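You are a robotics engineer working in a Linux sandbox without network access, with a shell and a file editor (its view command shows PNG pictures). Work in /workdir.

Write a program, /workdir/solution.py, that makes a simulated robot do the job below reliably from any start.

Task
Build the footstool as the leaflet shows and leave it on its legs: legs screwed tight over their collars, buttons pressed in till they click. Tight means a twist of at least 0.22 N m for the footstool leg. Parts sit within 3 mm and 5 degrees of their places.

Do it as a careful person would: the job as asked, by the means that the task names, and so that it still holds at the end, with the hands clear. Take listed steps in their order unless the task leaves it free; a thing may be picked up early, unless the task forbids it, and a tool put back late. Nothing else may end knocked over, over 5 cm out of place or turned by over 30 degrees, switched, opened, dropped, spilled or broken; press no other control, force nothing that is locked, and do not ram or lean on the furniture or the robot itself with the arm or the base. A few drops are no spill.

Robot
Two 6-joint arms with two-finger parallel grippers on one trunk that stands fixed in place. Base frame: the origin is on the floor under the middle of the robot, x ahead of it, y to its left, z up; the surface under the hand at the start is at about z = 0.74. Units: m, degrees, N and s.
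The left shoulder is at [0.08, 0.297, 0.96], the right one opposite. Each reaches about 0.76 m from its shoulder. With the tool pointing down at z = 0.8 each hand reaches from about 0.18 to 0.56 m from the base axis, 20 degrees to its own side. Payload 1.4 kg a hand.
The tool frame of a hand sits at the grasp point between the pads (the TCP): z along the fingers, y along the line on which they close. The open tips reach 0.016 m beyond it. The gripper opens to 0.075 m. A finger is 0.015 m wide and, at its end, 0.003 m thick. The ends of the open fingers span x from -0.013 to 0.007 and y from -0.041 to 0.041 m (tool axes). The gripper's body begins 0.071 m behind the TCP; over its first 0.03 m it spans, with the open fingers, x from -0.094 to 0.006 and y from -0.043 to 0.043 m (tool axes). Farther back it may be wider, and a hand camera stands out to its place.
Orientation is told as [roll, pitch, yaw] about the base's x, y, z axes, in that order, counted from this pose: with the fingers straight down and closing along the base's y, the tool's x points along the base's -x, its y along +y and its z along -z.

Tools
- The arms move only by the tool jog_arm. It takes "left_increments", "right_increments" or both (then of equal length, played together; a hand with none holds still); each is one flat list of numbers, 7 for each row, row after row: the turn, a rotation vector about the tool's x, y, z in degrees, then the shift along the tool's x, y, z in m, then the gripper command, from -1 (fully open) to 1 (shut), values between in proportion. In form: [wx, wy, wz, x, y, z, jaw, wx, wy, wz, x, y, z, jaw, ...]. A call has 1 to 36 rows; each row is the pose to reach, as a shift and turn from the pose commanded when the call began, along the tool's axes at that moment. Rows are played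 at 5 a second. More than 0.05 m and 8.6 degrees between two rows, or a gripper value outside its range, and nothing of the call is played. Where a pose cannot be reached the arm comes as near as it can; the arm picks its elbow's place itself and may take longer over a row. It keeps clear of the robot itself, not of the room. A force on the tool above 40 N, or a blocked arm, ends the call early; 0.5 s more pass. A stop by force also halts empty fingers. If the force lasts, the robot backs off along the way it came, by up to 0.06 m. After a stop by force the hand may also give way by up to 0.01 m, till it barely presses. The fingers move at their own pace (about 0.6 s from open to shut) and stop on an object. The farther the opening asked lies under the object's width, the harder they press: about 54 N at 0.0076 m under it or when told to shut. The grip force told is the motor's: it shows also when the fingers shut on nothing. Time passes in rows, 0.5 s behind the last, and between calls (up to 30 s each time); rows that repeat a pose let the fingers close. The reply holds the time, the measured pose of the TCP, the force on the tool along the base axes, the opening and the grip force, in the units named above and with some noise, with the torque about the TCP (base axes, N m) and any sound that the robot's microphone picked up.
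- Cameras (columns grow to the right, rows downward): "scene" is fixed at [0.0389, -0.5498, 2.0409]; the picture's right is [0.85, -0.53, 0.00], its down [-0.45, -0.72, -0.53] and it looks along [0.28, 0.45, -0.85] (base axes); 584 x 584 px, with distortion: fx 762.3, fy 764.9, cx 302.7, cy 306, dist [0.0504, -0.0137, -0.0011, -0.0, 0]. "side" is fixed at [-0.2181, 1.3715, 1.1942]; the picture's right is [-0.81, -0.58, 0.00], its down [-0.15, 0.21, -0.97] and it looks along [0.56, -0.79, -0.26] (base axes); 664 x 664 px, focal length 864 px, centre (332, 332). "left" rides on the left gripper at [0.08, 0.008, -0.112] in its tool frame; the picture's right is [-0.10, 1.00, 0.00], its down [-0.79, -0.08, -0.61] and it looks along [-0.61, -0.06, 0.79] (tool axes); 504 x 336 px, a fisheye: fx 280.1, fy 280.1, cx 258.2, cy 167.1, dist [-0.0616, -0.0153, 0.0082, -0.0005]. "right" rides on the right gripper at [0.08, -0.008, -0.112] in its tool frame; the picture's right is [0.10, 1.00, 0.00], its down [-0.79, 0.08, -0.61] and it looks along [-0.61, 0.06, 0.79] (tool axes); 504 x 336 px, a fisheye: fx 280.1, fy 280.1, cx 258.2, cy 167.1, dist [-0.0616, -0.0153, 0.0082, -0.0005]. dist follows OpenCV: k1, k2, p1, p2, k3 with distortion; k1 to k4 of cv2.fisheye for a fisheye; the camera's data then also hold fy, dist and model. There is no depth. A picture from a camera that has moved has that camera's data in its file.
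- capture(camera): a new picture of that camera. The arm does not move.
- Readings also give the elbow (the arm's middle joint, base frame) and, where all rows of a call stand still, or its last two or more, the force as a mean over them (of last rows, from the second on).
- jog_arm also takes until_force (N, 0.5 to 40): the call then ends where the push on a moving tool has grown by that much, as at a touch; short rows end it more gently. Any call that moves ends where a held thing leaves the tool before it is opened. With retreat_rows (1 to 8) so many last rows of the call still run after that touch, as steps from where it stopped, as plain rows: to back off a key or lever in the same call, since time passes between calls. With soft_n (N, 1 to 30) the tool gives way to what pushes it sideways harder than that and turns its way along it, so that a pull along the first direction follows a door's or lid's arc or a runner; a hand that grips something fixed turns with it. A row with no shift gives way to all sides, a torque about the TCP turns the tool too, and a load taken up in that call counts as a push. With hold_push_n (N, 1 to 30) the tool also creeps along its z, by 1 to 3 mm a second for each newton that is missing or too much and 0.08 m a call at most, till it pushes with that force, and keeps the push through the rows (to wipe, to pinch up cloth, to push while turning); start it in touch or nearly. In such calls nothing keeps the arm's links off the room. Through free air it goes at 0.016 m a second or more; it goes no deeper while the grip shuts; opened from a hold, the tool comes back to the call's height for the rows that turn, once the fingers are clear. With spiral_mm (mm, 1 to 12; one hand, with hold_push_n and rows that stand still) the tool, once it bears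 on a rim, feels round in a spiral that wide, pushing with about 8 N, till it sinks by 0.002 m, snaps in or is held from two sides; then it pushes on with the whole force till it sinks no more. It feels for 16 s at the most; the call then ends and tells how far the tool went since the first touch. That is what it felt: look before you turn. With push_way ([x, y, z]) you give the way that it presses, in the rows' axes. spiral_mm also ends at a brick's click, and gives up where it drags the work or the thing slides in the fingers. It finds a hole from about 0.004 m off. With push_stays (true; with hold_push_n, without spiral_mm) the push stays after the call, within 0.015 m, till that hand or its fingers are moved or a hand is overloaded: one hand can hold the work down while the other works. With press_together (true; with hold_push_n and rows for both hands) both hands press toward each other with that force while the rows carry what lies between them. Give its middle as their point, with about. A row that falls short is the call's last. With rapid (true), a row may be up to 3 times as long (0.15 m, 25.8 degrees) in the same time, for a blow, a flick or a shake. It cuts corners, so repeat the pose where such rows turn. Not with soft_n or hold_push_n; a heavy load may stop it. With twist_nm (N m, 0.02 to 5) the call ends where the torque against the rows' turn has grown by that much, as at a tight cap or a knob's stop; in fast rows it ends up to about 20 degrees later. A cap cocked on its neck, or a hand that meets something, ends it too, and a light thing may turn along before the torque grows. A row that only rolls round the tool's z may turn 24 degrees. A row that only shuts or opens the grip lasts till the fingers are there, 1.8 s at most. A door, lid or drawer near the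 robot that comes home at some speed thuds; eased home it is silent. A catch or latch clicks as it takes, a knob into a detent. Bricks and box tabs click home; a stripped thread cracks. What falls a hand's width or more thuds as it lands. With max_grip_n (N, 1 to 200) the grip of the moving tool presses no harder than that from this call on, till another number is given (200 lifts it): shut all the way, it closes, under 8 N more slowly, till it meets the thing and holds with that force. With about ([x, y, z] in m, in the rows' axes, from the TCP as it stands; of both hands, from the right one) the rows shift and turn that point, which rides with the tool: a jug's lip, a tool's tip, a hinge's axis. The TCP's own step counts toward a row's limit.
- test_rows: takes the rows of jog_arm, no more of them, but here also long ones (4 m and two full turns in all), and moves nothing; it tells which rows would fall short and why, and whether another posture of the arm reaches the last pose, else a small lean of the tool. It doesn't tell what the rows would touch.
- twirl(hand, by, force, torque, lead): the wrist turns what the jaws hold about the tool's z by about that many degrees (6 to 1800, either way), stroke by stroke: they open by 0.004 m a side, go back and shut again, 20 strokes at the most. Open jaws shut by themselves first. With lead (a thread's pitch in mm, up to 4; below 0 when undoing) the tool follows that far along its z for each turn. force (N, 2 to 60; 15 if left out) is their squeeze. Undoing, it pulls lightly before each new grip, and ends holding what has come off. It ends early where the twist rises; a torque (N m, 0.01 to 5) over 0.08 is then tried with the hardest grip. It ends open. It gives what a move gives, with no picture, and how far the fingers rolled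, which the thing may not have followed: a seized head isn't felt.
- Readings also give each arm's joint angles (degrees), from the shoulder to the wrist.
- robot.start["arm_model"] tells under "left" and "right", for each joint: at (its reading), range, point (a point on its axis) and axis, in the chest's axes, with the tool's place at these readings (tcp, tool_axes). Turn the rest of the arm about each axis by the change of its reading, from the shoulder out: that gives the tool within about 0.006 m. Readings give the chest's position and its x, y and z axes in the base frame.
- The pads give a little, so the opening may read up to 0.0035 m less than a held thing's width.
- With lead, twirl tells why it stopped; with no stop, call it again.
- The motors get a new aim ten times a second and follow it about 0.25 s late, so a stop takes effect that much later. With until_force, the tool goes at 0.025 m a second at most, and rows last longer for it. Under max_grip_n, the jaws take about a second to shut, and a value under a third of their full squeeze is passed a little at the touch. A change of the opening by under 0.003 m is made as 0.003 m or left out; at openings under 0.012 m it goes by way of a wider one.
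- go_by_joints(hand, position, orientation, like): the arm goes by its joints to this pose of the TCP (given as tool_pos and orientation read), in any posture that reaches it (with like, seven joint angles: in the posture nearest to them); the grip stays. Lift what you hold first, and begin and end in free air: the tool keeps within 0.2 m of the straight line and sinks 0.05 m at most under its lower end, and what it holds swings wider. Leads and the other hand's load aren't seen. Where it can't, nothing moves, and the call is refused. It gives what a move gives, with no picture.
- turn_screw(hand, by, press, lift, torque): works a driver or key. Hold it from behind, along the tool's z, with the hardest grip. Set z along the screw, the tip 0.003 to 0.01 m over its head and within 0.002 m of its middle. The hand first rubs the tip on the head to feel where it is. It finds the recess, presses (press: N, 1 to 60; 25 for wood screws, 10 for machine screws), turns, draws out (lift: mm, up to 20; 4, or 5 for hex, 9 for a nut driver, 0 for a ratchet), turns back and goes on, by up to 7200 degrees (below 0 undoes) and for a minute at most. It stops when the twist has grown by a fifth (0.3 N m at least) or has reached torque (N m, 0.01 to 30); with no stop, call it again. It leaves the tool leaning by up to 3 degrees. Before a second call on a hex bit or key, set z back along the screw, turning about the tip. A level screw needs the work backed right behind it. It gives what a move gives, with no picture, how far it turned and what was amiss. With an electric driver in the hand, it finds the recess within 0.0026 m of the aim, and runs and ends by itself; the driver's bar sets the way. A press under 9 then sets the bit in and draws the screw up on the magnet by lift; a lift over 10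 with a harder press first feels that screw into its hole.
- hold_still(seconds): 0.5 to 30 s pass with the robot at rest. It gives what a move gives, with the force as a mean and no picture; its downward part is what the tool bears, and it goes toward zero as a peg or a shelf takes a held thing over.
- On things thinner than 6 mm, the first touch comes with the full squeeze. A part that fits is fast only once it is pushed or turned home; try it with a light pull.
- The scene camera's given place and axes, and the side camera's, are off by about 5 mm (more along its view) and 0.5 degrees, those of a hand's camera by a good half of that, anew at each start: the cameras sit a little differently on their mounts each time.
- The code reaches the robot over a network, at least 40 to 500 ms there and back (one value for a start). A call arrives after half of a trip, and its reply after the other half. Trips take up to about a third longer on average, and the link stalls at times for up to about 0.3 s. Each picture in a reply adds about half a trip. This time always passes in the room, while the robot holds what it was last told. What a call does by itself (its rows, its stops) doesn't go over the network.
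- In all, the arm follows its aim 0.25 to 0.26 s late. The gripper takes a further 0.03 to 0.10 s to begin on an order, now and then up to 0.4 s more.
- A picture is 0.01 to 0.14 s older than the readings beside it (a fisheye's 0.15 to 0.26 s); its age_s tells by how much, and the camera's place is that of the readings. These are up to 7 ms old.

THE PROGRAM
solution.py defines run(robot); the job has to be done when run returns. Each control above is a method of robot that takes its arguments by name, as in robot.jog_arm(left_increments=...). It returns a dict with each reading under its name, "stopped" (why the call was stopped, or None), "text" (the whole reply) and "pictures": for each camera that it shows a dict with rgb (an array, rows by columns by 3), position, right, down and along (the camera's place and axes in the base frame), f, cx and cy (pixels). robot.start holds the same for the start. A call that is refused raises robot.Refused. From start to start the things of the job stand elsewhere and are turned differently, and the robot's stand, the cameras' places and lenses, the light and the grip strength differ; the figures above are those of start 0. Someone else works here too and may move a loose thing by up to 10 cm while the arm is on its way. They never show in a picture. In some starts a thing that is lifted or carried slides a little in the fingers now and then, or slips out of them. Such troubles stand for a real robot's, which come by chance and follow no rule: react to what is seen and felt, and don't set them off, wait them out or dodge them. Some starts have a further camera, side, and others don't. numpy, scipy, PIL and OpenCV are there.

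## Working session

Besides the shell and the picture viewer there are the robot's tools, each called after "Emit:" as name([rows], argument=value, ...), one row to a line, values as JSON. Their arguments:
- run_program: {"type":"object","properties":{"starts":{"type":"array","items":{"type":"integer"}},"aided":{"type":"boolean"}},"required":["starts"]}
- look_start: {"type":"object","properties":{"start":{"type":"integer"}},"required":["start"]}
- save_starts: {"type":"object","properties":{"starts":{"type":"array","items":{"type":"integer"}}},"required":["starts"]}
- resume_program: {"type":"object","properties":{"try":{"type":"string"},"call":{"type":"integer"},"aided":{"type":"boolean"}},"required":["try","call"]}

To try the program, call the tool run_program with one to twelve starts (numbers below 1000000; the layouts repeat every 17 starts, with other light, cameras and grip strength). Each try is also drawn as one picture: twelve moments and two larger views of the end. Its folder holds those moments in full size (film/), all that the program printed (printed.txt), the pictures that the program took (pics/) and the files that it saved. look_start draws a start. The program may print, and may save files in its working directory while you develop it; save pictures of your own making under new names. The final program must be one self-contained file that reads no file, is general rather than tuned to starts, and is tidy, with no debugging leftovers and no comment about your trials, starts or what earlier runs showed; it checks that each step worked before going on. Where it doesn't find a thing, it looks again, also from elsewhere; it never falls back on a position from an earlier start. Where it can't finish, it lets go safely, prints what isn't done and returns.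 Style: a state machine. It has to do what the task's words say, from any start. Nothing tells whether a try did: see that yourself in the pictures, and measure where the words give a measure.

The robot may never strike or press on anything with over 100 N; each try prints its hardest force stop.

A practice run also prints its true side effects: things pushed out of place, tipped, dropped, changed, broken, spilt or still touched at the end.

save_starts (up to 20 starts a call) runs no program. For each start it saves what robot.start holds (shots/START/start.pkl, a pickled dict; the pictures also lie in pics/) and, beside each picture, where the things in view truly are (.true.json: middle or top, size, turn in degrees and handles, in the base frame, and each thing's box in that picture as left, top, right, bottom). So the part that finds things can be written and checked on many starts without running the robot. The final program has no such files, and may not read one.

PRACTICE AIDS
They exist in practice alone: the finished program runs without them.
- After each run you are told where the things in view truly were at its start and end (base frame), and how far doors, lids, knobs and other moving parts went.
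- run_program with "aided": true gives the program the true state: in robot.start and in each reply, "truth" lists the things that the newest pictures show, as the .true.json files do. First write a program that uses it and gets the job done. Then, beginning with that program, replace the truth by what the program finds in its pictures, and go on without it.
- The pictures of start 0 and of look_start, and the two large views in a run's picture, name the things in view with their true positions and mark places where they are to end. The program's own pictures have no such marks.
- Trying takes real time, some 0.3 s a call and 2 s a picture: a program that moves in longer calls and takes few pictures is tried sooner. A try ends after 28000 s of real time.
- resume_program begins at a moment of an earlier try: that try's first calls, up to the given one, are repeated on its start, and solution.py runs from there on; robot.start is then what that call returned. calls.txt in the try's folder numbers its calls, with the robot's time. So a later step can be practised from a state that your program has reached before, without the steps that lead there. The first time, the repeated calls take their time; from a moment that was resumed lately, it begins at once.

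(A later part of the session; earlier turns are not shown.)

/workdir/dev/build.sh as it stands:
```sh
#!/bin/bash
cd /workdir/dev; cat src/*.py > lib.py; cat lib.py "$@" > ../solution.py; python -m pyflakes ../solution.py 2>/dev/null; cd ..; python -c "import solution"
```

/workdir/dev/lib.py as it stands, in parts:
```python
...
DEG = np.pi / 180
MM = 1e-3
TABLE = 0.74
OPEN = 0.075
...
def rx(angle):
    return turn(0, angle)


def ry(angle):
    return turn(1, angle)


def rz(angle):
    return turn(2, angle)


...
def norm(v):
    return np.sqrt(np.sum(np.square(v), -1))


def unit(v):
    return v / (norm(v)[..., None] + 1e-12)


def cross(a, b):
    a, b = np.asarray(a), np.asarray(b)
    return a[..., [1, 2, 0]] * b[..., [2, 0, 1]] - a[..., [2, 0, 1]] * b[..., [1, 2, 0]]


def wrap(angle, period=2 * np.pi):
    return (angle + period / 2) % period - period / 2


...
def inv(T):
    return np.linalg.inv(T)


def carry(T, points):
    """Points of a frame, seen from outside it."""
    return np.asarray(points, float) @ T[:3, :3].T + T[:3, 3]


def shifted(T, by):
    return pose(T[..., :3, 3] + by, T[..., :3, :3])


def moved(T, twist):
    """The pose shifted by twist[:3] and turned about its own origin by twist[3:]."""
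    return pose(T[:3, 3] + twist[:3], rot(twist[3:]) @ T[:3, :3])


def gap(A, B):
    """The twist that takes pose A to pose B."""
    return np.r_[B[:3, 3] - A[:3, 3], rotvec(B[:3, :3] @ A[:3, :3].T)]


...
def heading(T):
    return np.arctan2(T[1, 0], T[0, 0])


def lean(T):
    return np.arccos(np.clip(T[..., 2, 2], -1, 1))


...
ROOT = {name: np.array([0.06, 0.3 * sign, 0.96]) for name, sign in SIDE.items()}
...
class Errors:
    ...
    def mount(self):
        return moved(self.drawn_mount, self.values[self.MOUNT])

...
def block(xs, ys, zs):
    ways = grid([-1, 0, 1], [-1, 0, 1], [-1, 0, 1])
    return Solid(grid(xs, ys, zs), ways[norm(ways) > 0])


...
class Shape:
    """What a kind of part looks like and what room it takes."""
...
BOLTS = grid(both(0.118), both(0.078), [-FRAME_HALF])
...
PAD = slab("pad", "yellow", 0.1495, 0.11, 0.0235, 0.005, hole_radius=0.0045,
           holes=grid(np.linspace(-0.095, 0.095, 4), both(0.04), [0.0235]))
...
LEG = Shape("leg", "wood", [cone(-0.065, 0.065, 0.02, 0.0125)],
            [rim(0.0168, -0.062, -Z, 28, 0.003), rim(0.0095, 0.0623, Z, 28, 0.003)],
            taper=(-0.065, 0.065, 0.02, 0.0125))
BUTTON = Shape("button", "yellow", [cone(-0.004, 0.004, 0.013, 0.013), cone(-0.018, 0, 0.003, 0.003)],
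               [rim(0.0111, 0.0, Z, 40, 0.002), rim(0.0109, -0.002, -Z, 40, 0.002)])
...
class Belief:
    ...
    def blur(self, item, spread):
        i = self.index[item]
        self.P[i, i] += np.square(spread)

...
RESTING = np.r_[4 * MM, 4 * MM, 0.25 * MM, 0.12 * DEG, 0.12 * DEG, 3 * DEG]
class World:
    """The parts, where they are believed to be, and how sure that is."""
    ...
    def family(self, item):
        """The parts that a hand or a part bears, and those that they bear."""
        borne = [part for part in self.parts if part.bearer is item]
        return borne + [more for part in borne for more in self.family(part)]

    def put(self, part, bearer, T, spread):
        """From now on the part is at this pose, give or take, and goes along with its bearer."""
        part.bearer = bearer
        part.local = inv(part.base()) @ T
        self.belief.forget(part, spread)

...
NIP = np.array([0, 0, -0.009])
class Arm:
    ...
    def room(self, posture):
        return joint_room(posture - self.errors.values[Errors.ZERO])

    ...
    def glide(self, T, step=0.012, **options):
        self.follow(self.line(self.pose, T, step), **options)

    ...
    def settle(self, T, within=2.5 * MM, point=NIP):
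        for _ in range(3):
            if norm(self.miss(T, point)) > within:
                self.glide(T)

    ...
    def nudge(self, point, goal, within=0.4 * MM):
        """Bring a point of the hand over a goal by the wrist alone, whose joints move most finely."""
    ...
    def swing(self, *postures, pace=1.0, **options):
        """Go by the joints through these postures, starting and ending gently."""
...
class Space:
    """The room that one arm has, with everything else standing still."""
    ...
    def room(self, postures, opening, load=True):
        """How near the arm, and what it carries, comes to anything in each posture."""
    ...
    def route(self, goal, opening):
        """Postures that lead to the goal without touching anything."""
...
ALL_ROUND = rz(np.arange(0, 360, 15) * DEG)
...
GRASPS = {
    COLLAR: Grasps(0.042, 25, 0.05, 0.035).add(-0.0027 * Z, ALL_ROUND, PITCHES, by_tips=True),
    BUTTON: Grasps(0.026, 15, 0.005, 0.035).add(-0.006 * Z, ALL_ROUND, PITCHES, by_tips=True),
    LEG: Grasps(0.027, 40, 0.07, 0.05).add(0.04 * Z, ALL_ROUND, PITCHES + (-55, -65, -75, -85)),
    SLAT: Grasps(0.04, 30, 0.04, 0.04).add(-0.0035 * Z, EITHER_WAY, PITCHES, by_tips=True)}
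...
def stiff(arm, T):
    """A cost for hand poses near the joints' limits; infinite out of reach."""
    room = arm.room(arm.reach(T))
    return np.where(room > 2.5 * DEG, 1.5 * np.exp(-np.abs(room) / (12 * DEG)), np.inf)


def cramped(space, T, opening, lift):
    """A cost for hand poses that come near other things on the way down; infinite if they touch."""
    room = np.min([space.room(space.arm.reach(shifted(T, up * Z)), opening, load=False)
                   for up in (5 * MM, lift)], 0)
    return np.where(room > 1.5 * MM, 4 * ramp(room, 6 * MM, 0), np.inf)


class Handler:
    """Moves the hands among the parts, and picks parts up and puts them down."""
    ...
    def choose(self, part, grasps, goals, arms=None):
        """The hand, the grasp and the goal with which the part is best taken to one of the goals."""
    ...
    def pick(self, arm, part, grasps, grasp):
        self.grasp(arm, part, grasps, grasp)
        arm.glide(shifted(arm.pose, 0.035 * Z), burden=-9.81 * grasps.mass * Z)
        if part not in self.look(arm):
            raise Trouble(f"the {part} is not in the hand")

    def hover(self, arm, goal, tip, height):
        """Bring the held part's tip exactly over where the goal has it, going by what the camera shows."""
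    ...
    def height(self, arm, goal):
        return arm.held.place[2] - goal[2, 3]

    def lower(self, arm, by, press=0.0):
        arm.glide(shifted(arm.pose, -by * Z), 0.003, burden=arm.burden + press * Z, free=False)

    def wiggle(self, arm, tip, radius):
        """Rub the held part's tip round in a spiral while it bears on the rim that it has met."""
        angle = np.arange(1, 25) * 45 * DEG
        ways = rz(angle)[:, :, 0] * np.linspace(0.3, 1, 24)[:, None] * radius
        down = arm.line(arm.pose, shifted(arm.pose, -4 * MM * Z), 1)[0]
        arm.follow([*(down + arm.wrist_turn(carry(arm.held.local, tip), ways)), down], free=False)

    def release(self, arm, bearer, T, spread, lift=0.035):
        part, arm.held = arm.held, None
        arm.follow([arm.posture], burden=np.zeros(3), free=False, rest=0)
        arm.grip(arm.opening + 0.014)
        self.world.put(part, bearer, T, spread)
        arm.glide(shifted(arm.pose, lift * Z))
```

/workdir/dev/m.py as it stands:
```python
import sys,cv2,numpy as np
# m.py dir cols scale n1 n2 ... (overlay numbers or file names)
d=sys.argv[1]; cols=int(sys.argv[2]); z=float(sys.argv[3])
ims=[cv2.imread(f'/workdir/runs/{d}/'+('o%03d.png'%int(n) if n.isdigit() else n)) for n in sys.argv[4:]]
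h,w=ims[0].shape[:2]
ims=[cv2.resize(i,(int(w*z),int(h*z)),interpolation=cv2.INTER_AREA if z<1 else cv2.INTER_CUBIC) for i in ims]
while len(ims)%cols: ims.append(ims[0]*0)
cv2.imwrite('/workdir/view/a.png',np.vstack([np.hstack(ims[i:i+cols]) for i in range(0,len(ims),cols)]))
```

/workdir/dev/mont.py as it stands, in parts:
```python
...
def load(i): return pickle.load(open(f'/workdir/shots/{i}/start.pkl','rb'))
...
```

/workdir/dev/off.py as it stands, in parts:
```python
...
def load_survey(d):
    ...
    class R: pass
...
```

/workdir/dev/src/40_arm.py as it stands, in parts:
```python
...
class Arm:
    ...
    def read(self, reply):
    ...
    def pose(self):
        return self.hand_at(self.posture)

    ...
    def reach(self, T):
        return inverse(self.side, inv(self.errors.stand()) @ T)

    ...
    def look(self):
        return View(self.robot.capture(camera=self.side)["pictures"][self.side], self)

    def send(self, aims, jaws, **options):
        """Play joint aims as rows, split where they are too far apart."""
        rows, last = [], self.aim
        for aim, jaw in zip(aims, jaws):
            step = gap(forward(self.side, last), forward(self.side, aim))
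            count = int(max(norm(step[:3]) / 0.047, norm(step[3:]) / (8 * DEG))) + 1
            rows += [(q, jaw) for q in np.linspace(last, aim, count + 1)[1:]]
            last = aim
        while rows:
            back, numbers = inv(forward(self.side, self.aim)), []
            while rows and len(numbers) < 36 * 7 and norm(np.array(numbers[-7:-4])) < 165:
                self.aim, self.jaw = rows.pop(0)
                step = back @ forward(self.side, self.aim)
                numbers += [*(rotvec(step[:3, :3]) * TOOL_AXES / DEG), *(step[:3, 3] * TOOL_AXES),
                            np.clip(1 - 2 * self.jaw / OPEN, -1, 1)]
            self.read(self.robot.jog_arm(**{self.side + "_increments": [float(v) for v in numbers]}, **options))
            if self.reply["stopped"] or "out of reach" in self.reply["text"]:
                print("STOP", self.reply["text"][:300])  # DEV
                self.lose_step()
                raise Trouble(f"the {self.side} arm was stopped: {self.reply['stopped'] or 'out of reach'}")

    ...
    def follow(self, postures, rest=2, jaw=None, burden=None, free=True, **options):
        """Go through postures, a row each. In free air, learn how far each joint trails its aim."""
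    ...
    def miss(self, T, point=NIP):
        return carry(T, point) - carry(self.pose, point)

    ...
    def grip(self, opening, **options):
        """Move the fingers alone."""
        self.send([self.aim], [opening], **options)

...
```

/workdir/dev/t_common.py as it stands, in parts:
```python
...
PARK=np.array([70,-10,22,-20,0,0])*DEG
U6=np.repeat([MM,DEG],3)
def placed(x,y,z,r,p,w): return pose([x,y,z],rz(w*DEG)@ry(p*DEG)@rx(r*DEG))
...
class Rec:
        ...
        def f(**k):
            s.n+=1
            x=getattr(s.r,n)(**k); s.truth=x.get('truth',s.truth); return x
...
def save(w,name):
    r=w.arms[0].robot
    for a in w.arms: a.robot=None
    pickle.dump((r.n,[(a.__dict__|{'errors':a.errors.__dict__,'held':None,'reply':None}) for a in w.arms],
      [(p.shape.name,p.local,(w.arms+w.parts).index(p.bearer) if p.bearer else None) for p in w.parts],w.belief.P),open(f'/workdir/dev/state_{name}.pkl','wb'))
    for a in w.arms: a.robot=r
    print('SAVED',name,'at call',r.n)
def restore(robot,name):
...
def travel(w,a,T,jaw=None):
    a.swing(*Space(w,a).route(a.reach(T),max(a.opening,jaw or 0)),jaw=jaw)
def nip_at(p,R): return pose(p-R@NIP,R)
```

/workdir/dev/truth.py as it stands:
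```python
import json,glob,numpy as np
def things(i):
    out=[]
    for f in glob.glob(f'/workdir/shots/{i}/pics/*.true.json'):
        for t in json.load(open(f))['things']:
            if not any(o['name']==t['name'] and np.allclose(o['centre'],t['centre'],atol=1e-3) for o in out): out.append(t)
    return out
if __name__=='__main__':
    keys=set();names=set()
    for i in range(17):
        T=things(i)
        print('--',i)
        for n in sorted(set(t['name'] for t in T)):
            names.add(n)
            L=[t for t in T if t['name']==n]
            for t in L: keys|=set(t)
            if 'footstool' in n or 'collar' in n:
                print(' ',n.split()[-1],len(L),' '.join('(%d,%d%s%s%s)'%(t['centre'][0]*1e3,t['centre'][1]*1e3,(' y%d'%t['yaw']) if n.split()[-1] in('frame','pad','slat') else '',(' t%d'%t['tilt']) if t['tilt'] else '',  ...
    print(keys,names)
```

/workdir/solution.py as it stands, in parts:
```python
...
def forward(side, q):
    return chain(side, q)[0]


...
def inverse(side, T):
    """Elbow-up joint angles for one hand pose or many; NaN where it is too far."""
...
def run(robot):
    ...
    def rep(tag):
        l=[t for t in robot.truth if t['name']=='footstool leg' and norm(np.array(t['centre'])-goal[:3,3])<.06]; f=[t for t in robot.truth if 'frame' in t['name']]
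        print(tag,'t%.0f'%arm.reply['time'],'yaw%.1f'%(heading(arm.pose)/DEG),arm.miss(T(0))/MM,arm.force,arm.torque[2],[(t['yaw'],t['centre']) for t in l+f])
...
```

```bash
cd /workdir/dev && cat > t3.py <<'E'
def run(robot):
    robot,w=restore(robot,'tw4'); arm,R=w.arms; h=Handler(w); fr=w.parts[0]; c=[p for p in w.family(fr) if p.shape is LEG][0]
    bolt=min(BOLTS,key=lambda b:norm(carry(fr.pose,b)-[.33,.1,.77]))
    goal=pose(carry(fr.pose,bolt)+.073*Z)
    def T(yaw): return nip_at(carry(fr.pose,bolt)+.112*Z,rz(yaw))
    def rep(tag):
        l=[t for t in robot.truth if t['name']=='footstool leg' and norm(np.array(t['centre'])-goal[:3,3])<.06]; f=[t for t in robot.truth if 'frame' in t['name']]
        print(tag,'t%.1f'%arm.reply['time'],'yaw%.1f'%(heading(arm.pose)/DEG),np.round(arm.miss(T(0))/MM,1),arm.force,arm.torque[2],arm.reply['left_grip_force'],*[(t['yaw'],t['centre']) for t in l],f[0]['yaw'],arm.reply.get('sound',''))
    def turn_to(yaw,step,rest=0,**k):
        y0=heading(arm.pose); y0=az+wrap(y0-az); n=int(abs(yaw-y0)/(step*DEG))+1
        arm.follow(arm.reach(np.array([T(y) for y in np.linspace(y0,yaw,n+1)[1:]])),rest=rest,**k)
    az=np.arctan2(goal[1,3]-.3,goal[0,3]-.06)
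    for i in range(3):
        turn_to(az+100*DEG,20,1,rapid=True); rep('back'); arm.grip(0,max_grip_n=8)
        for y in (-100,) if i<2 else (0,-25,-50,-75,-100):
            turn_to(az+y*DEG,17,free=False,rapid=True); rep(' fwd')
        arm.grip(.044)
    w.belief.blur(fr,RESTING*[1,1,0,0,0,1]); h.look(arm)
    turn_to(az+30*DEG,20,2,rapid=True); robot.hold_still(seconds=.5); save(w,'tight'); arm.grip(0,max_grip_n=200)
    for y in range(24,-20,-6):
        turn_to(az+y*DEG,3,1,free=False); rep(' t')
E
python - <<'E'
p='src/40_arm.py'; s=open(p).read()
s=s.replace("norm(step[3:]) / (8 * DEG))) + 1",'norm(step[3:]) / (8 * DEG)) / length) + 1')
s=s.replace("        rows, last = [], self.aim\n",'        rows, last, length = [], self.aim, 3 if options.get("rapid") else 1\n')
s=s.replace("< 36 * 7 and norm(np.array(numbers[-7:-4])) < 165:","< 36 * 7:")
open(p,'w').write(s)
E
./build.sh t_common.py t3.py
```

```text
(no output)
```

Emit:
resume_program(try="008_start9", call=124, aided=true)

```text
start 9: the program ran to its end; ended at 340 s after 29 calls; force stops 0; side effects: stool leg is still touched; picture: runs/009_start9/film.png
truly, at the start (base frame, m): footstool frame middle [0.404, 0.225, 0.762], turned -92.0 degrees; leg collar middle [0.566, 0.254, 0.744], turned 13.0 degrees; leg collar middle [0.657, -0.154, 0.744], turned -11.0 degrees; leg collar middle [0.519, -0.106, 0.744], turned -168.0 degrees; leg collar middle [0.481, -0.272, 0.744], turned -164.0 degrees; footstool slat middle [0.256, 0.32, 0.746], turned 1.0 degrees; footstool slat middle [0.259, 0.105, 0.746], turned 0.0 degrees; footstool pad middle [0.432, 0.586, 0.767], turned 29.0 degrees; footstool leg middle [0.571, 0.041, 0.805], turned 135.0 degrees; footstool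 leg middle [0.36, -0.307, 0.805], turned 72.0 degrees; footstool leg middle [0.409, -0.005, 0.805], turned -177.0 degrees; footstool leg middle [0.467, -0.176, 0.805], turned -9.0 degrees; footstool button middle [0.538, -0.019, 0.751], turned -105.0 degrees; footstool button middle [0.592, -0.16, 0.751], turned 142.0 degrees; footstool button middle [0.295, -0.267, 0.751], turned -93.0 degrees; footstool button middle [0.405, 0.047, 0.751], turned 78.0 degrees
truly, at the end (base frame, m): footstool frame middle [0.436, 0.193, 0.762], turned -115.0 degrees; leg collar middle [0.316, 0.118, 0.769], turned 22.0 degrees; leg collar middle [0.657, -0.154, 0.744], turned -11.0 degrees; leg collar middle [0.519, -0.106, 0.744], turned -168.0 degrees; leg collar middle [0.481, -0.272, 0.744], turned -164.0 degrees; footstool slat middle [0.256, 0.32, 0.746], turned 1.0 degrees; footstool slat middle [0.259, 0.105, 0.746], turned 0.0 degrees; footstool pad middle [0.432, 0.586, 0.767], turned 29.0 degrees; footstool leg middle [0.571, 0.041, 0.805], turned 135.0 degrees; footstool leg middle [0.36, -0.307, 0.805], turned 72.0 degrees; footstool leg middle [0.316, 0.118, 0.838], turned -34.0 degrees; footstool leg middle [0.467, -0.176, 0.805], turned -9.0 degrees; footstool button middle [0.538, -0.019, 0.751], turned -105.0 degrees; footstool button middle [0.592, -0.16, 0.751], turned 142.0 degrees; footstool button middle [0.295, -0.267, 0.751], turned -93.0 degrees; footstool button middle [0.401, 0.04, 0.748], turned 83.0 degrees
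back t283.1 yaw62.7 [0.8 1.1 0.4] [ 2.7 -2.2  0.7] -0.01 0.0 (-162.0, [0.32, 0.111, 0.84]) -92.0 
 fwd t288.9 yaw-128.9 [-0.4 -2.9  0.4] [ 2.  -1.3 -0.5] 0.03 10.4 (6.0, [0.32, 0.111, 0.839]) -93.0 
back t293.7 yaw63.5 [ 0.9  0.3 -1.1] [ 2.6 -1.8 -0.4] -0.03 0.0 (2.0, [0.32, 0.111, 0.839]) -93.0 
 fwd t299.4 yaw-128.7 [-0.2 -2.1 -0.3] [ 2.9 -2.4  0.4] 0.05 11.4 (168.0, [0.32, 0.111, 0.839]) -93.0 
back t304.1 yaw64.1 [1.6 0.4 1. ] [ 3.9 -1.6  0. ] 0.0 0.0 (164.0, [0.32, 0.111, 0.839]) -93.0 
 fwd t309.1 yaw-29.3 [ 3.2 -1.2 -0.2] [-2.4  2.3  0.6] 0.05 9.0 (74.0, [0.32, 0.111, 0.838]) -93.0 
 fwd t310.6 yaw-55.4 [ 2.1 -1.3  0.6] [ 4.1 -1.5  0.7] 0.06 9.3 (49.0, [0.32, 0.111, 0.838]) -92.0 
 fwd t311.9 yaw-80.5 [ 1.7 -1.6  0.6] [ 2.6 -1.7  0.3] 0.06 9.0 (24.0, [0.32, 0.111, 0.838]) -92.0 
 fwd t313.4 yaw-104.7 [ 0.9 -1.8  0.4] [ 2.5 -2.1  0.3] 0.19 10.1 (4.0, [0.32, 0.111, 0.838]) -92.0 
 fwd t315.2 yaw-133.7 [ 0.9 -0.2 -0.1] [ 2.  -2.2  0.9] 0.14 6.5 (1.0, [0.32, 0.111, 0.838]) -92.0 
see 1  hand corr [-0.05 -0.33  0.4  -0.06 -0.02  0.04] 
SAVED tight at call 144
 t t325.9 yaw-8.8 [ 3.  -1.1  0.4] [-4.4  1.9 -0.3] 0.3 53.6 (-2.0, [0.319, 0.111, 0.838]) -93.0 
 t t328.0 yaw-14.3 [ 2.5 -2.5  0.4] [-4.9  4.2  0.4] 0.41 53.0 (-7.0, [0.319, 0.113, 0.838]) -94.0 
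 t t329.9 yaw-20.1 [ 2.5 -4.3  0.4] [-4.8  4.1  0. ] 0.44 53.4 (-13.0, [0.319, 0.115, 0.838]) -97.0 
 t t331.9 yaw-25.3 [ 3.7 -5.2  0.5] [-4.1  4.9  0.2] 0.52 52.8 (-17.0, [0.318, 0.116, 0.838]) -99.0 
 t t333.9 yaw-31.2 [ 4.5 -6.5  0.4] [-3.3  4.7 -0.4] 0.52 53.3 (-21.0, [0.317, 0.117, 0.838]) -103.0 
 t t336.0 yaw-37.1 [ 4.  -5.9  1.1] [ 2.   0.3 -0.2] 0.55 53.3 (-23.0, [0.316, 0.117, 0.838]) -104.0 
 t t337.9 yaw-43.0 [ 5.9 -5.9  1.1] [ 2.  -0.7 -1.1] 0.54 52.7 (-28.0, [0.315, 0.117, 0.838]) -108.0 
 t t339.9 yaw-49.4 [ 4.2 -6.7  1.2] [ 1.6  0.7 -2.6] 0.5 53.4 (-34.0, [0.316, 0.118, 0.838]) -114.0
```

```bash
cd /workdir/dev
cat > tmp.py <<'E'
from off import *
arms,views,truth=load_survey('../runs/005_start0')
w=World(list(arms.values())); L,R=w.arms; R.q=np.array([-70,-10,22,-20,0,0])*DEG
sp=Space(w,L)
for z,pitch,op in ((.74+.045,-70,.075),(.93,-90,.05),(.89,-85,.03)):
    print('z',z,'pitch',pitch,' rows y, cols x=.25...75 ; feasible headings')
    for y in np.arange(.7,-.01,-.1):
        row=[]
        for x in np.arange(.25,.76,.1):
            ps=np.arange(-120,150,10); ok=np.zeros(len(ps),bool)
            for s in (1,-1):
                T=pose([x,y,z],rz(ps*DEG)@ry(pitch*DEG)@rz(s*np.pi/2)); q=L.reach(T)
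                ok|=(sp.room(q,op)>-.002)&(L.room(q)>4*DEG)
            d=np.diff(np.r_[0,ok,0]); row.append(','.join('%d..%d'%(ps[a],ps[b-1]) for a,b in zip(np.flatnonzero(d>0),np.flatnonzero(d<0))))
        print('%.1f'%y,' | '.join('%-18s'%r for r in row))
E
python tmp.py; python truth.py | grep -E "pad|frame" | paste - - | awk '{print NR-1,$3,$4,$7,$8}' | paste - - -
```

```text
z 0.785 pitch -70  rows y, cols x=.25...75 ; feasible headings
0.7 -10..50,80..140    | -20..120           | -10..110           | -10..80            | 0..70              |                   
0.6 -20..30,90..140    | -30..20,70..120    | -30..110           | -30..90            | -10..60            | 0..10,30..40      
0.5 -40..-20,90..140   | -50..0,70..120     | -50..10,50..100    | -40..90            | -30..70            | -20..50           
0.4 -90..-60,90..140   | -70..-20,50..110   | -60..-10,40..90    | -60..80            | -40..60            | -30..40           
0.3 -120..-90,90..120  | -90..-40,40..90    | -80..-30,30..80    | -70..70            | -50..50            | -30..30           
0.2 -120..-90,80..90   | -110..-50,20..70   | -90..-40,10..60    | -80..60            | -60..40            | -40..30           
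0.1 -120..-90          | -120..-70,10..50   | -100..-50,-10..50  | -90..40            | -70..30            | -50..20           
0.0 -120..-90          | -120..-70,10..30   | -110..30           | -90..30            | -60..10            | -40..-30,-10..0   
z 0.93 pitch -90  rows y, cols x=.25...75 ; feasible headings
0.7 10..20,120..120    | 0..30,90..110      | -10..100           | -20..100           | -20..90            |                   
0.6                    | 0..0,100..100      | -20..10,70..90     | -30..90            | -30..90            | -10..60           
0.5                    |                    | -20..-20,80..80    | -30..10,40..80     | -40..80            | -40..70           
0.4                    |                    |                    | -40..-20,40..70    | -50..70            | -50..70           
0.3                    |                    |                    | -60..-30,30..60    | -60..60            | -60..60           
0.2                    |                    |                    | -70..-40,20..40    | -70..50            | -70..50           
0.1                    |                    | -80..-80,20..20    | -80..-40,-10..30   | -80..40            | -70..40           
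0.0                    | -100..-100,0..0    | -90..-70,-10..20   | -90..30            | -90..30            | -60..10           
z 0.89 pitch -85  rows y, cols x=.25...75 ; feasible headings
0.7 10..30,100..120    | 0..30,80..110      | -10..100           | -20..100           | -20..90            |                   
0.6 10..10             | -10..10,90..100    | -20..10,60..90     | -30..90            | -30..90            | -10..60           
0.5                    | -10..-10,80..80    | -30..-10,60..80    | -30..10,30..80     | -40..80            | -40..70           
0.4 80..90             |                    | -40..-30,60..60    | -40..-10,30..70    | -50..70            | -50..70           
0.3                    |                    | -50..-40,40..50    | -50..-20,20..50    | -60..60            | -60..60           
0.2 -90..-80           |                    | -60..-60,30..40    | -70..-30,10..40    | -70..50            | -70..50           
0.1                    | -80..-80,10..10    | -80..-60,10..30    | -80..-30,-10..30   | -80..40            | -70..40           
0.0                    | -100..-90,10..10   | -90..-60,-10..20   | -90..30            | -90..30            | -60..10           
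0 (456,343 y-91) (493,625 y2)	1 (472,217 y81) (410,593 y-93)	2 (502,331 y-88) (458,718 y108)
3 (413,92 y-102) (382,450 y-121)	4 (417,108 y-89) (451,505 y70)	5 (448,149 y17) (356,473 y-1)
6 (432,46 y-92) (387,375 y-79)	7 (465,224 y-96) (446,599 y-112)	8 (515,120 y-90) (510,451 y0)
9 (404,225 y-92) (432,586 y29)	10 (519,210 y173) (500,548 y-5)	11 (351,226 y-96) (325,599 y69)
12 (498,231 y-179) (469,541 y36)	13 (392,124 y-172) (393,492 y-79)	14 (537,109 y-102) (598,501 y-2)
15 (538,157 y79) (408,501 y81)	16 (480,225 y1) (403,652 y90)	17 'tilt', 'centre', 'size'} {'footstool
```

```bash
cd /workdir/dev && cat > t3.py <<'E'
def run(robot):
    robot,w=restore(robot,'s23'); arm,R=w.arms; h=Handler(w); pad=[p for p in w.parts if p.shape is PAD][0]
    w.fixtures.append((Shape('l',None,[block([.68,.9],[0,.46],[.74,1.0])],[np.zeros((0,10))]),np.eye(4)))
    rng=np.random.default_rng(0); sp=Space(w,arm)
    for side,half,n in ((0,.15,0),(1,.11,-90)):
        N=3000; Rs=rz(heading(pad.pose)+(n+rng.uniform(-50,50,N))*DEG)@ry(-rng.uniform(48,53,N)*DEG)
        P=carry(pad.pose@pose(R=rz(n*DEG)),np.c_[-half-rng.uniform(.02,.06,N),rng.uniform(-.1,.1,N),np.zeros(N)]); P[:,2]=.765
        T=pose(P,Rs); room=sp.room(arm.reach(T),.075); ok=(room>.004)&np.isfinite(stiff(arm,T))
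        print(ok.sum())
        if ok.any():
            T=T[ok]; T=T[np.argmin(abs(wrap(np.arctan2(T[:,1,0],T[:,0,0])-heading(pad.pose)-n*DEG))+10*T[:,2,2])]
            h.travel(arm,shifted(T,.03*Z)); arm.glide(T); h.look(arm); print((arm.pose@arm.errors.mount())[:3,3]); arm.glide(shifted(T,.04*Z))
    best=None
    for n,half in ((0,.15),(90,.11),(-90,.11),(180,.15)):
        for off in (-.04,0,.04):
            for yaw in range(-40,41,10):
                for s in (1,-1):
                    Rr=rz(n*DEG)@ry(-70*DEG)@rx(yaw*DEG)@rz(s*np.pi/2)
                    tips=np.array([[x,-s*.0405,-.016] for x in (-.007,.007)])@Rr.T
                    tip=tips[tips[:,2].argmin()]*1
                    tips2=np.array([[x,s*.0405,-.016] for x in (-.007,.007)])@Rr.T
                    if tips2[:,2].min()<tip[2]: tip=tips2[tips2[:,2].argmin()]
                    T=pad.pose@pose(rz(n*DEG)@[-half-.012,off,0]-tip,Rr); T[2,3]=TABLE+.001-tip[2]
                    way=pad.pose[:3,:3]@rz(n*DEG)@X
                    c=stiff(arm,T)+stiff(arm,shifted(T,way*.04+.06*Z))+cramped(sp,T[None],.075,.06)[0]+(yaw/40)**2+abs(off)*10+half*10
                    if best is None or c<best[0]: best=(c,T,way,n,off,yaw,s)
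    print(best); _,T,way=best[:3]
    h.travel(arm,shifted(T,.03*Z)); h.look(arm); arm.glide(T); arm.settle(T); h.look(arm)
    robot.hold_still(seconds=.5); save(w,'wedge')
    for d in (.02,.03,.04,.05):
        arm.glide(shifted(T,way*d),.004,free=False); w.belief.blur(pad,np.r_[3,3,2,1,1,1]*U6); h.look(arm); print(d,arm.miss(shifted(T,way*d))/MM,arm.force,pad.place/MM,lean(pad.pose)/DEG)
    arm.grip(0,max_grip_n=200); print(arm.opening); w.belief.blur(pad,np.r_[3,3,8,3,3,1]*U6); h.look(arm); print(arm.force,pad.place/MM,lean(pad.pose)/DEG)
    w.put(pad,arm,pad.pose,np.r_[5,15,5,6,3,3]*U6)
    T=moved(arm.pose,np.r_[0,0,.1,cross(way,Z)*10*DEG])
    arm.glide(T); h.look(arm); r=robot.hold_still(seconds=1); print(arm.opening,r['left_mean force'],arm.torque,arm.miss(T)/MM,[t for t in robot.truth if 'pad' in t['name']])
    robot.capture(camera='scene')
E
./build.sh t_common.py t3.py
```

```text
(no output)
```

Emit:
resume_program(try="006_start9", call=36, aided=true)

```text
start 9: the program ran to its end; ended at 140 s after 28 calls; force stops 0; side effects: stool pad is still touched; picture: runs/010_start9/film.png
truly, at the start (base frame, m): footstool frame middle [0.404, 0.225, 0.762], turned -92.0 degrees; leg collar middle [0.566, 0.254, 0.744], turned 13.0 degrees; leg collar middle [0.657, -0.154, 0.744], turned -11.0 degrees; leg collar middle [0.519, -0.106, 0.744], turned -168.0 degrees; leg collar middle [0.481, -0.272, 0.744], turned -164.0 degrees; footstool slat middle [0.256, 0.32, 0.746], turned 1.0 degrees; footstool slat middle [0.259, 0.105, 0.746], turned 0.0 degrees; footstool pad middle [0.432, 0.586, 0.767], turned 29.0 degrees; footstool leg middle [0.571, 0.041, 0.805], turned 135.0 degrees; footstool leg middle [0.36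, -0.307, 0.805], turned 72.0 degrees; footstool leg middle [0.409, -0.005, 0.805], turned -177.0 degrees; footstool leg middle [0.467, -0.176, 0.805], turned -9.0 degrees; footstool button middle [0.538, -0.019, 0.751], turned -105.0 degrees; footstool button middle [0.592, -0.16, 0.751], turned 142.0 degrees; footstool button middle [0.295, -0.267, 0.751], turned -93.0 degrees; footstool button middle [0.405, 0.047, 0.751], turned 78.0 degrees
truly, at the end (base frame, m): footstool frame middle [0.404, 0.225, 0.762], turned -92.0 degrees; leg collar middle [0.566, 0.254, 0.744], turned 13.0 degrees; leg collar middle [0.657, -0.154, 0.744], turned -11.0 degrees; leg collar middle [0.519, -0.106, 0.744], turned -168.0 degrees; leg collar middle [0.481, -0.272, 0.744], turned -164.0 degrees; footstool slat middle [0.256, 0.32, 0.746], turned 1.0 degrees; footstool slat middle [0.259, 0.105, 0.746], turned 0.0 degrees; footstool pad middle [0.423, 0.594, 0.827], turned 31.0 degrees; footstool leg middle [0.571, 0.041, 0.805], turned 135.0 degrees; footstool leg middle [0.36, -0.307, 0.805], turned 72.0 degrees; footstool leg middle [0.409, -0.005, 0.805], turned -177.0 degrees; footstool leg middle [0.467, -0.176, 0.805], turned -9.0 degrees; footstool button middle [0.538, -0.019, 0.751], turned -105.0 degrees; footstool button middle [0.592, -0.16, 0.751], turned 142.0 degrees; footstool button middle [0.295, -0.267, 0.751], turned -93.0 degrees; footstool button middle [0.405, 0.047, 0.751], turned 78.0 degrees
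774
see 1  hand corr [ 0.82  2.13  0.57  0.07 -0.24  0.13] !pad:0.55/-1
[0.09 0.52 0.77]
198
see 2  hand corr [ 0.93 -0.33 -0.29  0.07 -0.11 -0.15] 
[0.22 0.8  0.77]
(np.float64(2.357621485721575), array([[ 0.98, -0.17,  0.12,  0.49],
       [ 0.17,  0.3 , -0.94,  0.48],
       [ 0.12,  0.94,  0.32,  0.79],
       [ 0.  ,  0.  ,  0.  ,  1.  ]]), array([-0.48,  0.88, -0.  ]), 90, 0, -20, -1)
see 3  hand corr [-1.5   1.25 -0.06 -0.17  0.11  0.22] 
see 4  hand corr [-0.23  0.17 -0.13 -0.09 -0.05  0.06] 
SAVED wedge at call 50
see 5  hand corr [ 0.22 -0.25 -0.06  0.01 -0.05 -0.03] 
0.02 [-2.35  3.1   2.12] [ 5.7 -2.1 -2.1] [432.3  584.54 773.19] 0.2921264838234416
see 6  hand corr [ 0.1  -0.1   0.06  0.01 -0.01 -0.02] 
0.03 [-1.3   2.3   2.06] [ 4.  -1.5 -1.8] [432.03 583.45 773.99] 0.41621814725122097
see 7  hand corr [ 0.06 -0.06  0.02  0.   -0.   -0.01] 
0.04 [-3.    3.55  1.78] [ 5.8 -1.8 -2.2] [431.2  583.34 774.79] 0.5262767557445344
see 8  hand corr [ 0.05 -0.06  0.03  0.   -0.   -0.01] 
0.05 [-7.32  8.42  1.71] [ 5.3 -4.2 -2. ] [429.56 585.5  775.31] 0.5739560685664389
0.0521
see 9  hand corr [ 0.   -0.01  0.01  0.    0.   -0.  ] !pad:0.59/-1
[ 4.1 -2.5 -1.2] [429.56 585.5  775.31] 0.5739560685664389
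see 10  hand corr [ 0.02 -0.02  0.06  0.01  0.   -0.01] !pad:0.57/-1
0.0468 [1.2, -0.01, -5.73] [-0.42 -0.26  0.  ] [ 0.82  3.87 36.8 ] [{'name': 'footstool pad', 'centre': [0.423, 0.594, 0.826], 'size': [0.3, 0.22, 0.055], 'yaw': 31.0, 'tilt': 9, 'foot_top_z': [0.779, 0.874]}]
```

```bash
cd /workdir; python dev/m.py 010_start9 2 0.72 1 2 8 10
```

```text
(no output)
```

View /workdir/view/a.png

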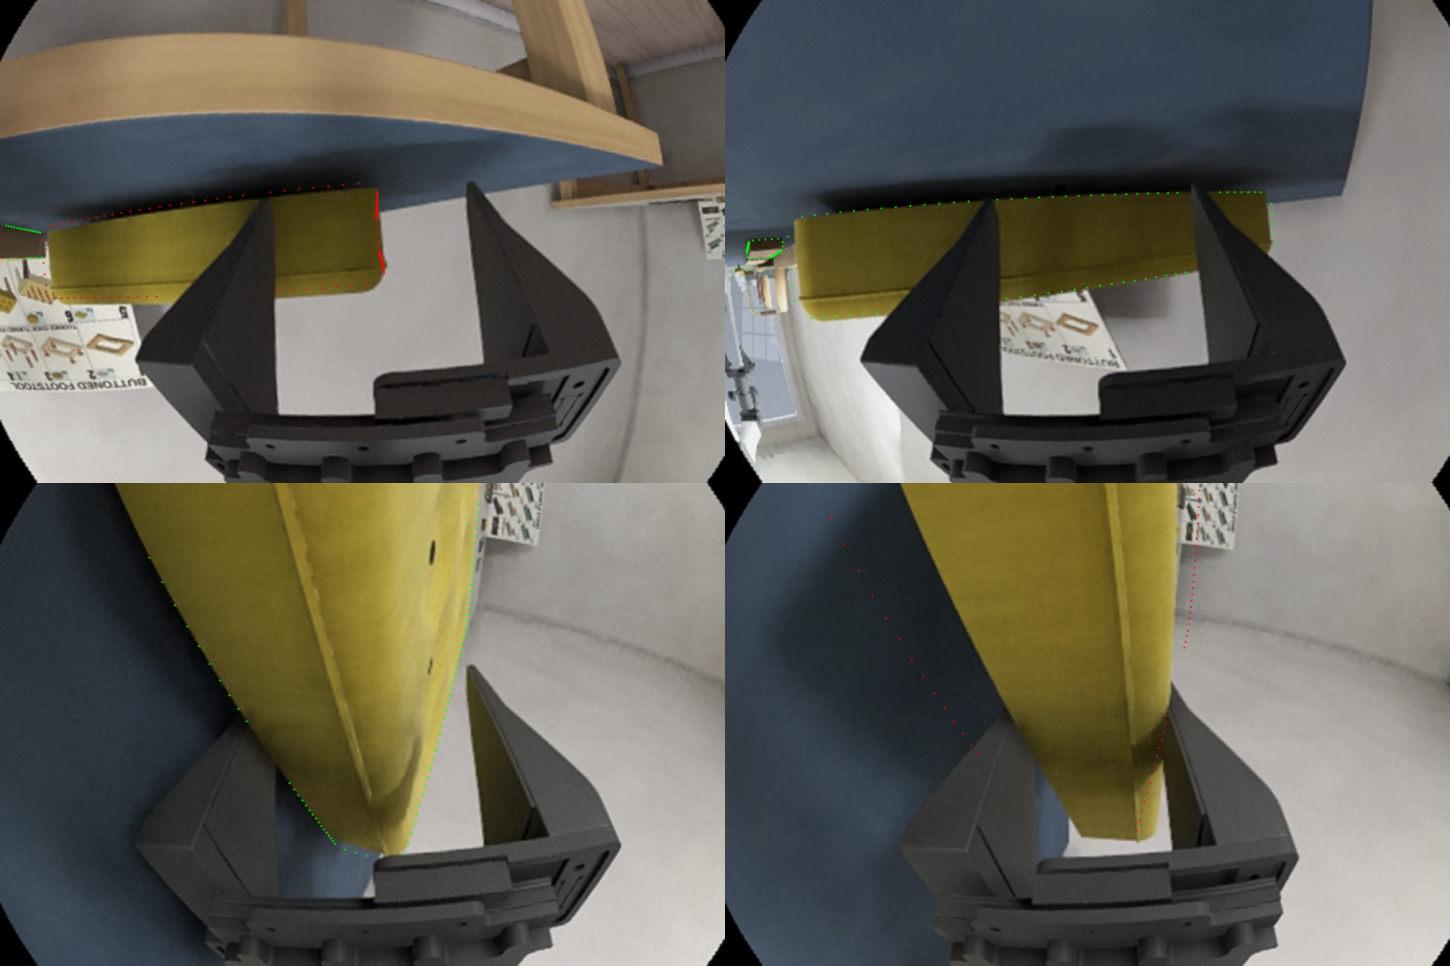

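```bash
cd /workdir/dev && cat > t3.py <<'E'
def run(robot):
    robot,w=restore(robot,'wedge'); arm,R=w.arms; h=Handler(w); pad=[p for p in w.parts if p.shape is PAD][0]
    w.fixtures.append((Shape('l',None,[block([.68,.9],[0,.46],[.74,1.0])],[np.zeros((0,10))]),np.eye(4)))
    T=arm.pose; way=unit(np.array([-0.48,0.88,0])); P0=pad.pose
    arm.glide(shifted(T,way*.045),.004,free=False); T=arm.pose
    arm.grip(0,max_grip_n=200)
    lev=moved(T,np.r_[0,0,-.012,cross(way,Z)*20*DEG])
    w.put(pad,arm,T@inv(lev)@pad.pose,np.r_[5,4,5,3,3,3]*U6); arm.held=pad; arm.burden_at=pad.local[:3,3]
    arm.glide(shifted(lev,.1*Z),burden=-4.5*Z); h.look(arm); print(pad.local,arm.sag/DEG)
    arm.glide(shifted(lev,.27*Z+.07*X-.08*Y)); h.look(arm); print(arm.sag/DEG,pad.place/MM,lean(pad.pose)/DEG)
    V=[]
    for P in ((.36,.25,.91,0,-80,75),(.42,.27,.91,0,-85,85)):
        h.travel(R,placed(*P)); h.look(R); v=R.look(); v.arm=None; V.append(v.__dict__); robot.hold_still(seconds=.5); print(pad.place/MM,lean(pad.pose)/DEG,[t for t in robot.truth if 'pad' in t['name']])
    pickle.dump((V,pad.pose),open('under.pkl','wb'))
    R.swing(*Space(w,R).route(PARK*[-1,1,1,1,1,1],.075))
    arm.glide(shifted(lev,.1*Z)); arm.glide(T,burden=0*Z,free=False); arm.grip(OPEN); arm.held=None
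    w.put(pad,None,P0,RESTING*2); arm.glide(shifted(T,-way*.05),free=False); arm.glide(shifted(arm.pose,.08*Z)); h.look(arm); print(gap(P0,pad.pose)/U6)
    b=min((p for p in w.parts if p.shape is BUTTON),key=lambda p:norm(p.place-ROOT['left']))
    hole=min(PAD.holes,key=lambda q:norm(carry(pad.pose,q)-[.4,.5,.8]))
    arm,G,goal=h.choose(b,GRASPS[BUTTON],pad.pose@pose(hole+.004*Z,ALL_ROUND),[arm]); loc=inv(pad.pose)@goal
    h.pick(arm,b,GRASPS[BUTTON],G); tip=-.018*Z
    h.travel(arm,shifted(goal,.05*Z)@inv(b.local)); h.look(arm); goal=pad.pose@loc
    h.hover(arm,goal,tip,.018); goal=pad.pose@loc
    robot.hold_still(seconds=.5); save(w,'button')
    h.lower(arm,h.height(arm,goal)-.006); print('down',(carry(b.pose,tip)-carry(goal,tip))/MM,arm.force); h.look(arm)
    h.wiggle(arm,tip,1.5*MM); print('wig',(carry(b.pose,tip)-carry(goal,tip))/MM,arm.force); h.look(arm)
    h.release(arm,pad,b.pose,np.r_[1,1,2,2,2,.1]*U6,.025); h.look(arm); print((b.place-goal[:3,3])/MM)
    arm.grip(0); T=shifted(arm.pose,-.01*Z)
    top=goal[:3,3]+.0115*Z; arm.nudge(NIP,top); T=nip_at(top,arm.pose[:3,:3])
    for f in (0,5,10,15,20,25):
        arm.glide(T,.004,burden=f*Z,free=False); print(f,arm.miss(T)/MM,arm.force,{k:v for k,v in arm.reply.items() if k[:4] not in('left','righ','ches','text','trut','pict')},[t for t in robot.truth if norm(t['centre']-top)<.03])
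    arm.glide(shifted(T,.03*Z),burden=0*Z); arm.grip(OPEN); h.look(arm)
E
./build.sh t_common.py t3.py
```

```text
(no output)
```

Emit:
resume_program(try="010_start9", call=50, aided=true)

```text
start 9: the program crashed; ended at 126 s after 3 calls; force stops 0; side effects: stool pad is still touched; picture: runs/011_start9/film.png
truly, at the start (base frame, m): footstool frame middle [0.404, 0.225, 0.762], turned -92.0 degrees; leg collar middle [0.566, 0.254, 0.744], turned 13.0 degrees; leg collar middle [0.657, -0.154, 0.744], turned -11.0 degrees; leg collar middle [0.519, -0.106, 0.744], turned -168.0 degrees; leg collar middle [0.481, -0.272, 0.744], turned -164.0 degrees; footstool slat middle [0.256, 0.32, 0.746], turned 1.0 degrees; footstool slat middle [0.259, 0.105, 0.746], turned 0.0 degrees; footstool pad middle [0.432, 0.586, 0.767], turned 29.0 degrees; footstool leg middle [0.571, 0.041, 0.805], turned 135.0 degrees; footstool leg middle [0.36, -0.307, 0.805], turned 72.0 degrees; footstool leg middle [0.409, -0.005, 0.805], turned -177.0 degrees; footstool leg middle [0.467, -0.176, 0.805], turned -9.0 degrees; footstool button middle [0.538, -0.019, 0.751], turned -105.0 degrees; footstool button middle [0.592, -0.16, 0.751], turned 142.0 degrees; footstool button middle [0.295, -0.267, 0.751], turned -93.0 degrees; footstool button middle [0.405, 0.047, 0.751], turned 78.0 degrees
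truly, at the end (base frame, m): footstool frame middle [0.404, 0.225, 0.762], turned -92.0 degrees; leg collar middle [0.566, 0.254, 0.744], turned 13.0 degrees; leg collar middle [0.657, -0.154, 0.744], turned -11.0 degrees; leg collar middle [0.519, -0.106, 0.744], turned -168.0 degrees; leg collar middle [0.481, -0.272, 0.744], turned -164.0 degrees; footstool slat middle [0.256, 0.32, 0.746], turned 1.0 degrees; footstool slat middle [0.259, 0.105, 0.746], turned 0.0 degrees; footstool pad middle [0.428, 0.594, 0.773], turned 30.0 degrees; footstool leg middle [0.571, 0.041, 0.805], turned 135.0 degrees; footstool leg middle [0.36, -0.307, 0.805], turned 72.0 degrees; footstool leg middle [0.409, -0.005, 0.805], turned -177.0 degrees; footstool leg middle [0.467, -0.176, 0.805], turned -9.0 degrees; footstool button middle [0.538, -0.019, 0.751], turned -105.0 degrees; footstool button middle [0.592, -0.16, 0.751], turned 142.0 degrees; footstool button middle [0.295, -0.267, 0.751], turned -93.0 degrees; footstool button middle [0.405, 0.047, 0.751], turned 78.0 degrees
Traceback (most recent call last):
  File "solution.py", line 1575, in run
    arm.glide(shifted(lev,.1*Z),burden=-4.5*Z); h.look(arm); print(pad.local,arm.sag/DEG)
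    ~~~~~~~~~^^^^^^^^^^^^^^^^^^^^^^^^^^^^^^^^^
  File "solution.py", line 1189, in glide
    self.follow(self.line(self.pose, T, step), **options)
                ~~~~~~~~~^^^^^^^^^^^^^^^^^^^^
  File "solution.py", line 1185, in line
    raise Trouble(f"the {self.side} arm cannot reach {np.round(end[:3, 3], 3)}")
<run_path>.Trouble: the left arm cannot reach [0.47 0.51 0.87]
```

```bash
cd /workdir/dev && python - <<'E'
s=open('t3.py').read()
s=s.replace("    arm.glide(shifted(lev,.1*Z),burden=-4.5*Z)","    up=moved(T,np.r_[0,0,.1,cross(way,Z)*10*DEG]); arm.glide(up,burden=-4.5*Z)")
s=s.replace("    arm.glide(shifted(lev,.27*Z+.07*X-.08*Y))","    arm.swing(arm.reach(pose([.6,.42,1.02],rz(-50*DEG)@lev[:3,:3])),pace=.6)")
s=s.replace("((.36,.25,.91,0,-80,75),(.42,.27,.91,0,-85,85))","((.5,.24,.9,0,-80,65),(.55,.22,.87,0,-80,85))")
s=s.replace("    arm.glide(shifted(lev,.1*Z)); arm.glide(T","    arm.swing(arm.reach(up),pace=.6); arm.glide(T")
s=s.replace("pose([.6,.42,1.02],rz(-50*DEG)","pose([.52,.45,1.03],rz(-30*DEG)")
open('t3.py','w').write(s)
E
./build.sh t_common.py t3.py; cd ..; python - <<'E'
from solution import *
class R:
    start={};Refused=0
    def hold_still(s,**k): raise SystemError
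n,A,P,C=pickle.load(open('dev/state_wedge.pkl','rb'))
T=forward('left',A[0]['q']); lev=moved(T,np.r_[0,0,-.012,cross([-.48,.88,0],Z)*20*DEG])
print(inverse('left',pose([.52,.45,1.03],rz(-30*DEG)@lev[:3,:3]))/DEG)
for P in ((.5,.24,.9,0,-80,65),(.55,.22,.87,0,-80,85)): print(inverse('right',placed(*P))/DEG)
E
```

```text
[  -2.73   33.59   16.88 -139.66   71.84  -92.69]
[  46.82   59.14  -19.6  -119.03   17.9     3.26]
[ 37.42  80.02 -56.01 -99.35  46.64  10.76]
```

Emit:
resume_program(try="010_start9", call=50, aided=true)

```text
start 9: the program crashed; ended at 143 s after 8 calls; force stops 0; side effects: stool pad is still touched; picture: runs/012_start9/film.png
truly, at the start (base frame, m): footstool frame middle [0.404, 0.225, 0.762], turned -92.0 degrees; leg collar middle [0.566, 0.254, 0.744], turned 13.0 degrees; leg collar middle [0.657, -0.154, 0.744], turned -11.0 degrees; leg collar middle [0.519, -0.106, 0.744], turned -168.0 degrees; leg collar middle [0.481, -0.272, 0.744], turned -164.0 degrees; footstool slat middle [0.256, 0.32, 0.746], turned 1.0 degrees; footstool slat middle [0.259, 0.105, 0.746], turned 0.0 degrees; footstool pad middle [0.432, 0.586, 0.767], turned 29.0 degrees; footstool leg middle [0.571, 0.041, 0.805], turned 135.0 degrees; footstool leg middle [0.36, -0.307, 0.805], turned 72.0 degrees; footstool leg middle [0.409, -0.005, 0.805], turned -177.0 degrees; footstool leg middle [0.467, -0.176, 0.805], turned -9.0 degrees; footstool button middle [0.538, -0.019, 0.751], turned -105.0 degrees; footstool button middle [0.592, -0.16, 0.751], turned 142.0 degrees; footstool button middle [0.295, -0.267, 0.751], turned -93.0 degrees; footstool button middle [0.405, 0.047, 0.751], turned 78.0 degrees
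truly, at the end (base frame, m): footstool frame middle [0.404, 0.225, 0.762], turned -92.0 degrees; leg collar middle [0.566, 0.254, 0.744], turned 13.0 degrees; leg collar middle [0.657, -0.154, 0.744], turned -11.0 degrees; leg collar middle [0.519, -0.106, 0.744], turned -168.0 degrees; leg collar middle [0.481, -0.272, 0.744], turned -164.0 degrees; footstool slat middle [0.256, 0.32, 0.746], turned 1.0 degrees; footstool slat middle [0.259, 0.105, 0.746], turned 0.0 degrees; footstool pad middle [0.518, 0.544, 1.048], turned 0.0 degrees; footstool leg middle [0.571, 0.041, 0.805], turned 135.0 degrees; footstool leg middle [0.36, -0.307, 0.805], turned 72.0 degrees; footstool leg middle [0.409, -0.005, 0.805], turned -177.0 degrees; footstool leg middle [0.467, -0.176, 0.805], turned -9.0 degrees; footstool button middle [0.538, -0.019, 0.751], turned -105.0 degrees; footstool button middle [0.592, -0.16, 0.751], turned 142.0 degrees; footstool button middle [0.295, -0.267, 0.751], turned -93.0 degrees; footstool button middle [0.405, 0.047, 0.751], turned 78.0 degrees
see 1  hand corr [ 0.35 -0.37  0.27  0.07 -0.06 -0.06] pad:0.87/4
[[ 0.93 -0.37 -0.03 -0.04]
 [ 0.02 -0.04  1.   -0.  ]
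 [-0.37 -0.93 -0.03 -0.09]
 [ 0.    0.    0.    1.  ]] [-0.11 -0.04  0.01 -0.57  1.22 -0.56]
see 2  hand corr [ 0.06 -0.22  0.02 -0.   -0.01 -0.02] pad:0.84/0
[-0.06 -0.09  0.82 -0.72  0.37 -0.28] [ 514.87  544.26 1031.75] 2.349343018808541
STOP time: 142.8
left_tool_pos: [0.5242, 0.4489, 1.0386]
left_orientation: [90.7, 2.9, -22.4]
left_contact_force: [4.2, -0.4, -4.9]
left_ft_torque: [-0.42, 0.0, 0.04]
left_grip_width: 0.0485
left_grip_force: 48.9
left_joint angles: [2.8, 33.2, 0.0, 106.9, -52.4, 160.3, -95.0]
left_elbow: [0.2239, 0.292, 
Traceback (most recent call last):
  File "solution.py", line 1579, in run
    h.travel(R,placed(*P)); h.look(R); v=R.look(); v.arm=None; V.append(v.__dict__); robot.hold_still(seconds=.5); print(pad.place/MM,lean(pad.pose)/DEG,[t for t in robot.truth if 'pad' in t['name']])
    ~~~~~~~~^^^^^^^^^^^^^^
  File "solution.py", line 1406, in travel
    arm.swing(*route, jaw=opening)
    ~~~~~~~~~^^^^^^^^^^^^^^^^^^^^^
  File "solution.py", line 1230, in swing
    self.follow(np.array([np.interp(at, rows, joint) for joint in path.T]).T, **options)
    ~~~~~~~~~~~^^^^^^^^^^^^^^^^^^^^^^^^^^^^^^^^^^^^^^^^^^^^^^^^^^^^^^^^^^^^^^^^^^^^^^^^^
  File "solution.py", line 1168, in follow
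    self.send(aims + aims[-1:] * rest, [*jaws] + [jaws[-1]] * rest, **options)
    ~~~~~~~~~^^^^^^^^^^^^^^^^^^^^^^^^^^^^^^^^^^^^^^^^^^^^^^^^^^^^^^^^^^^^^^^^^
  File "solution.py", line 1139, in send
    raise Trouble(f"the {self.side} arm was stopped: {self.reply['stopped'] or 'out of reach'}")
<run_path>.Trouble: the right arm was stopped: out of reach
```

```bash
cd /workdir/dev; sed -i 's|print("STOP", self.reply\["text"\]\[:300\])  # DEV|print("STOP", [l for l in self.reply["text"].split("\\n") if not l.startswith(("left_", "right_", "chest"))], self.q / DEG, self.aim / DEG, self.force)  # DEV|' src/40_arm.py; ./build.sh t_common.py t3.py
```

```text
(no output)
```

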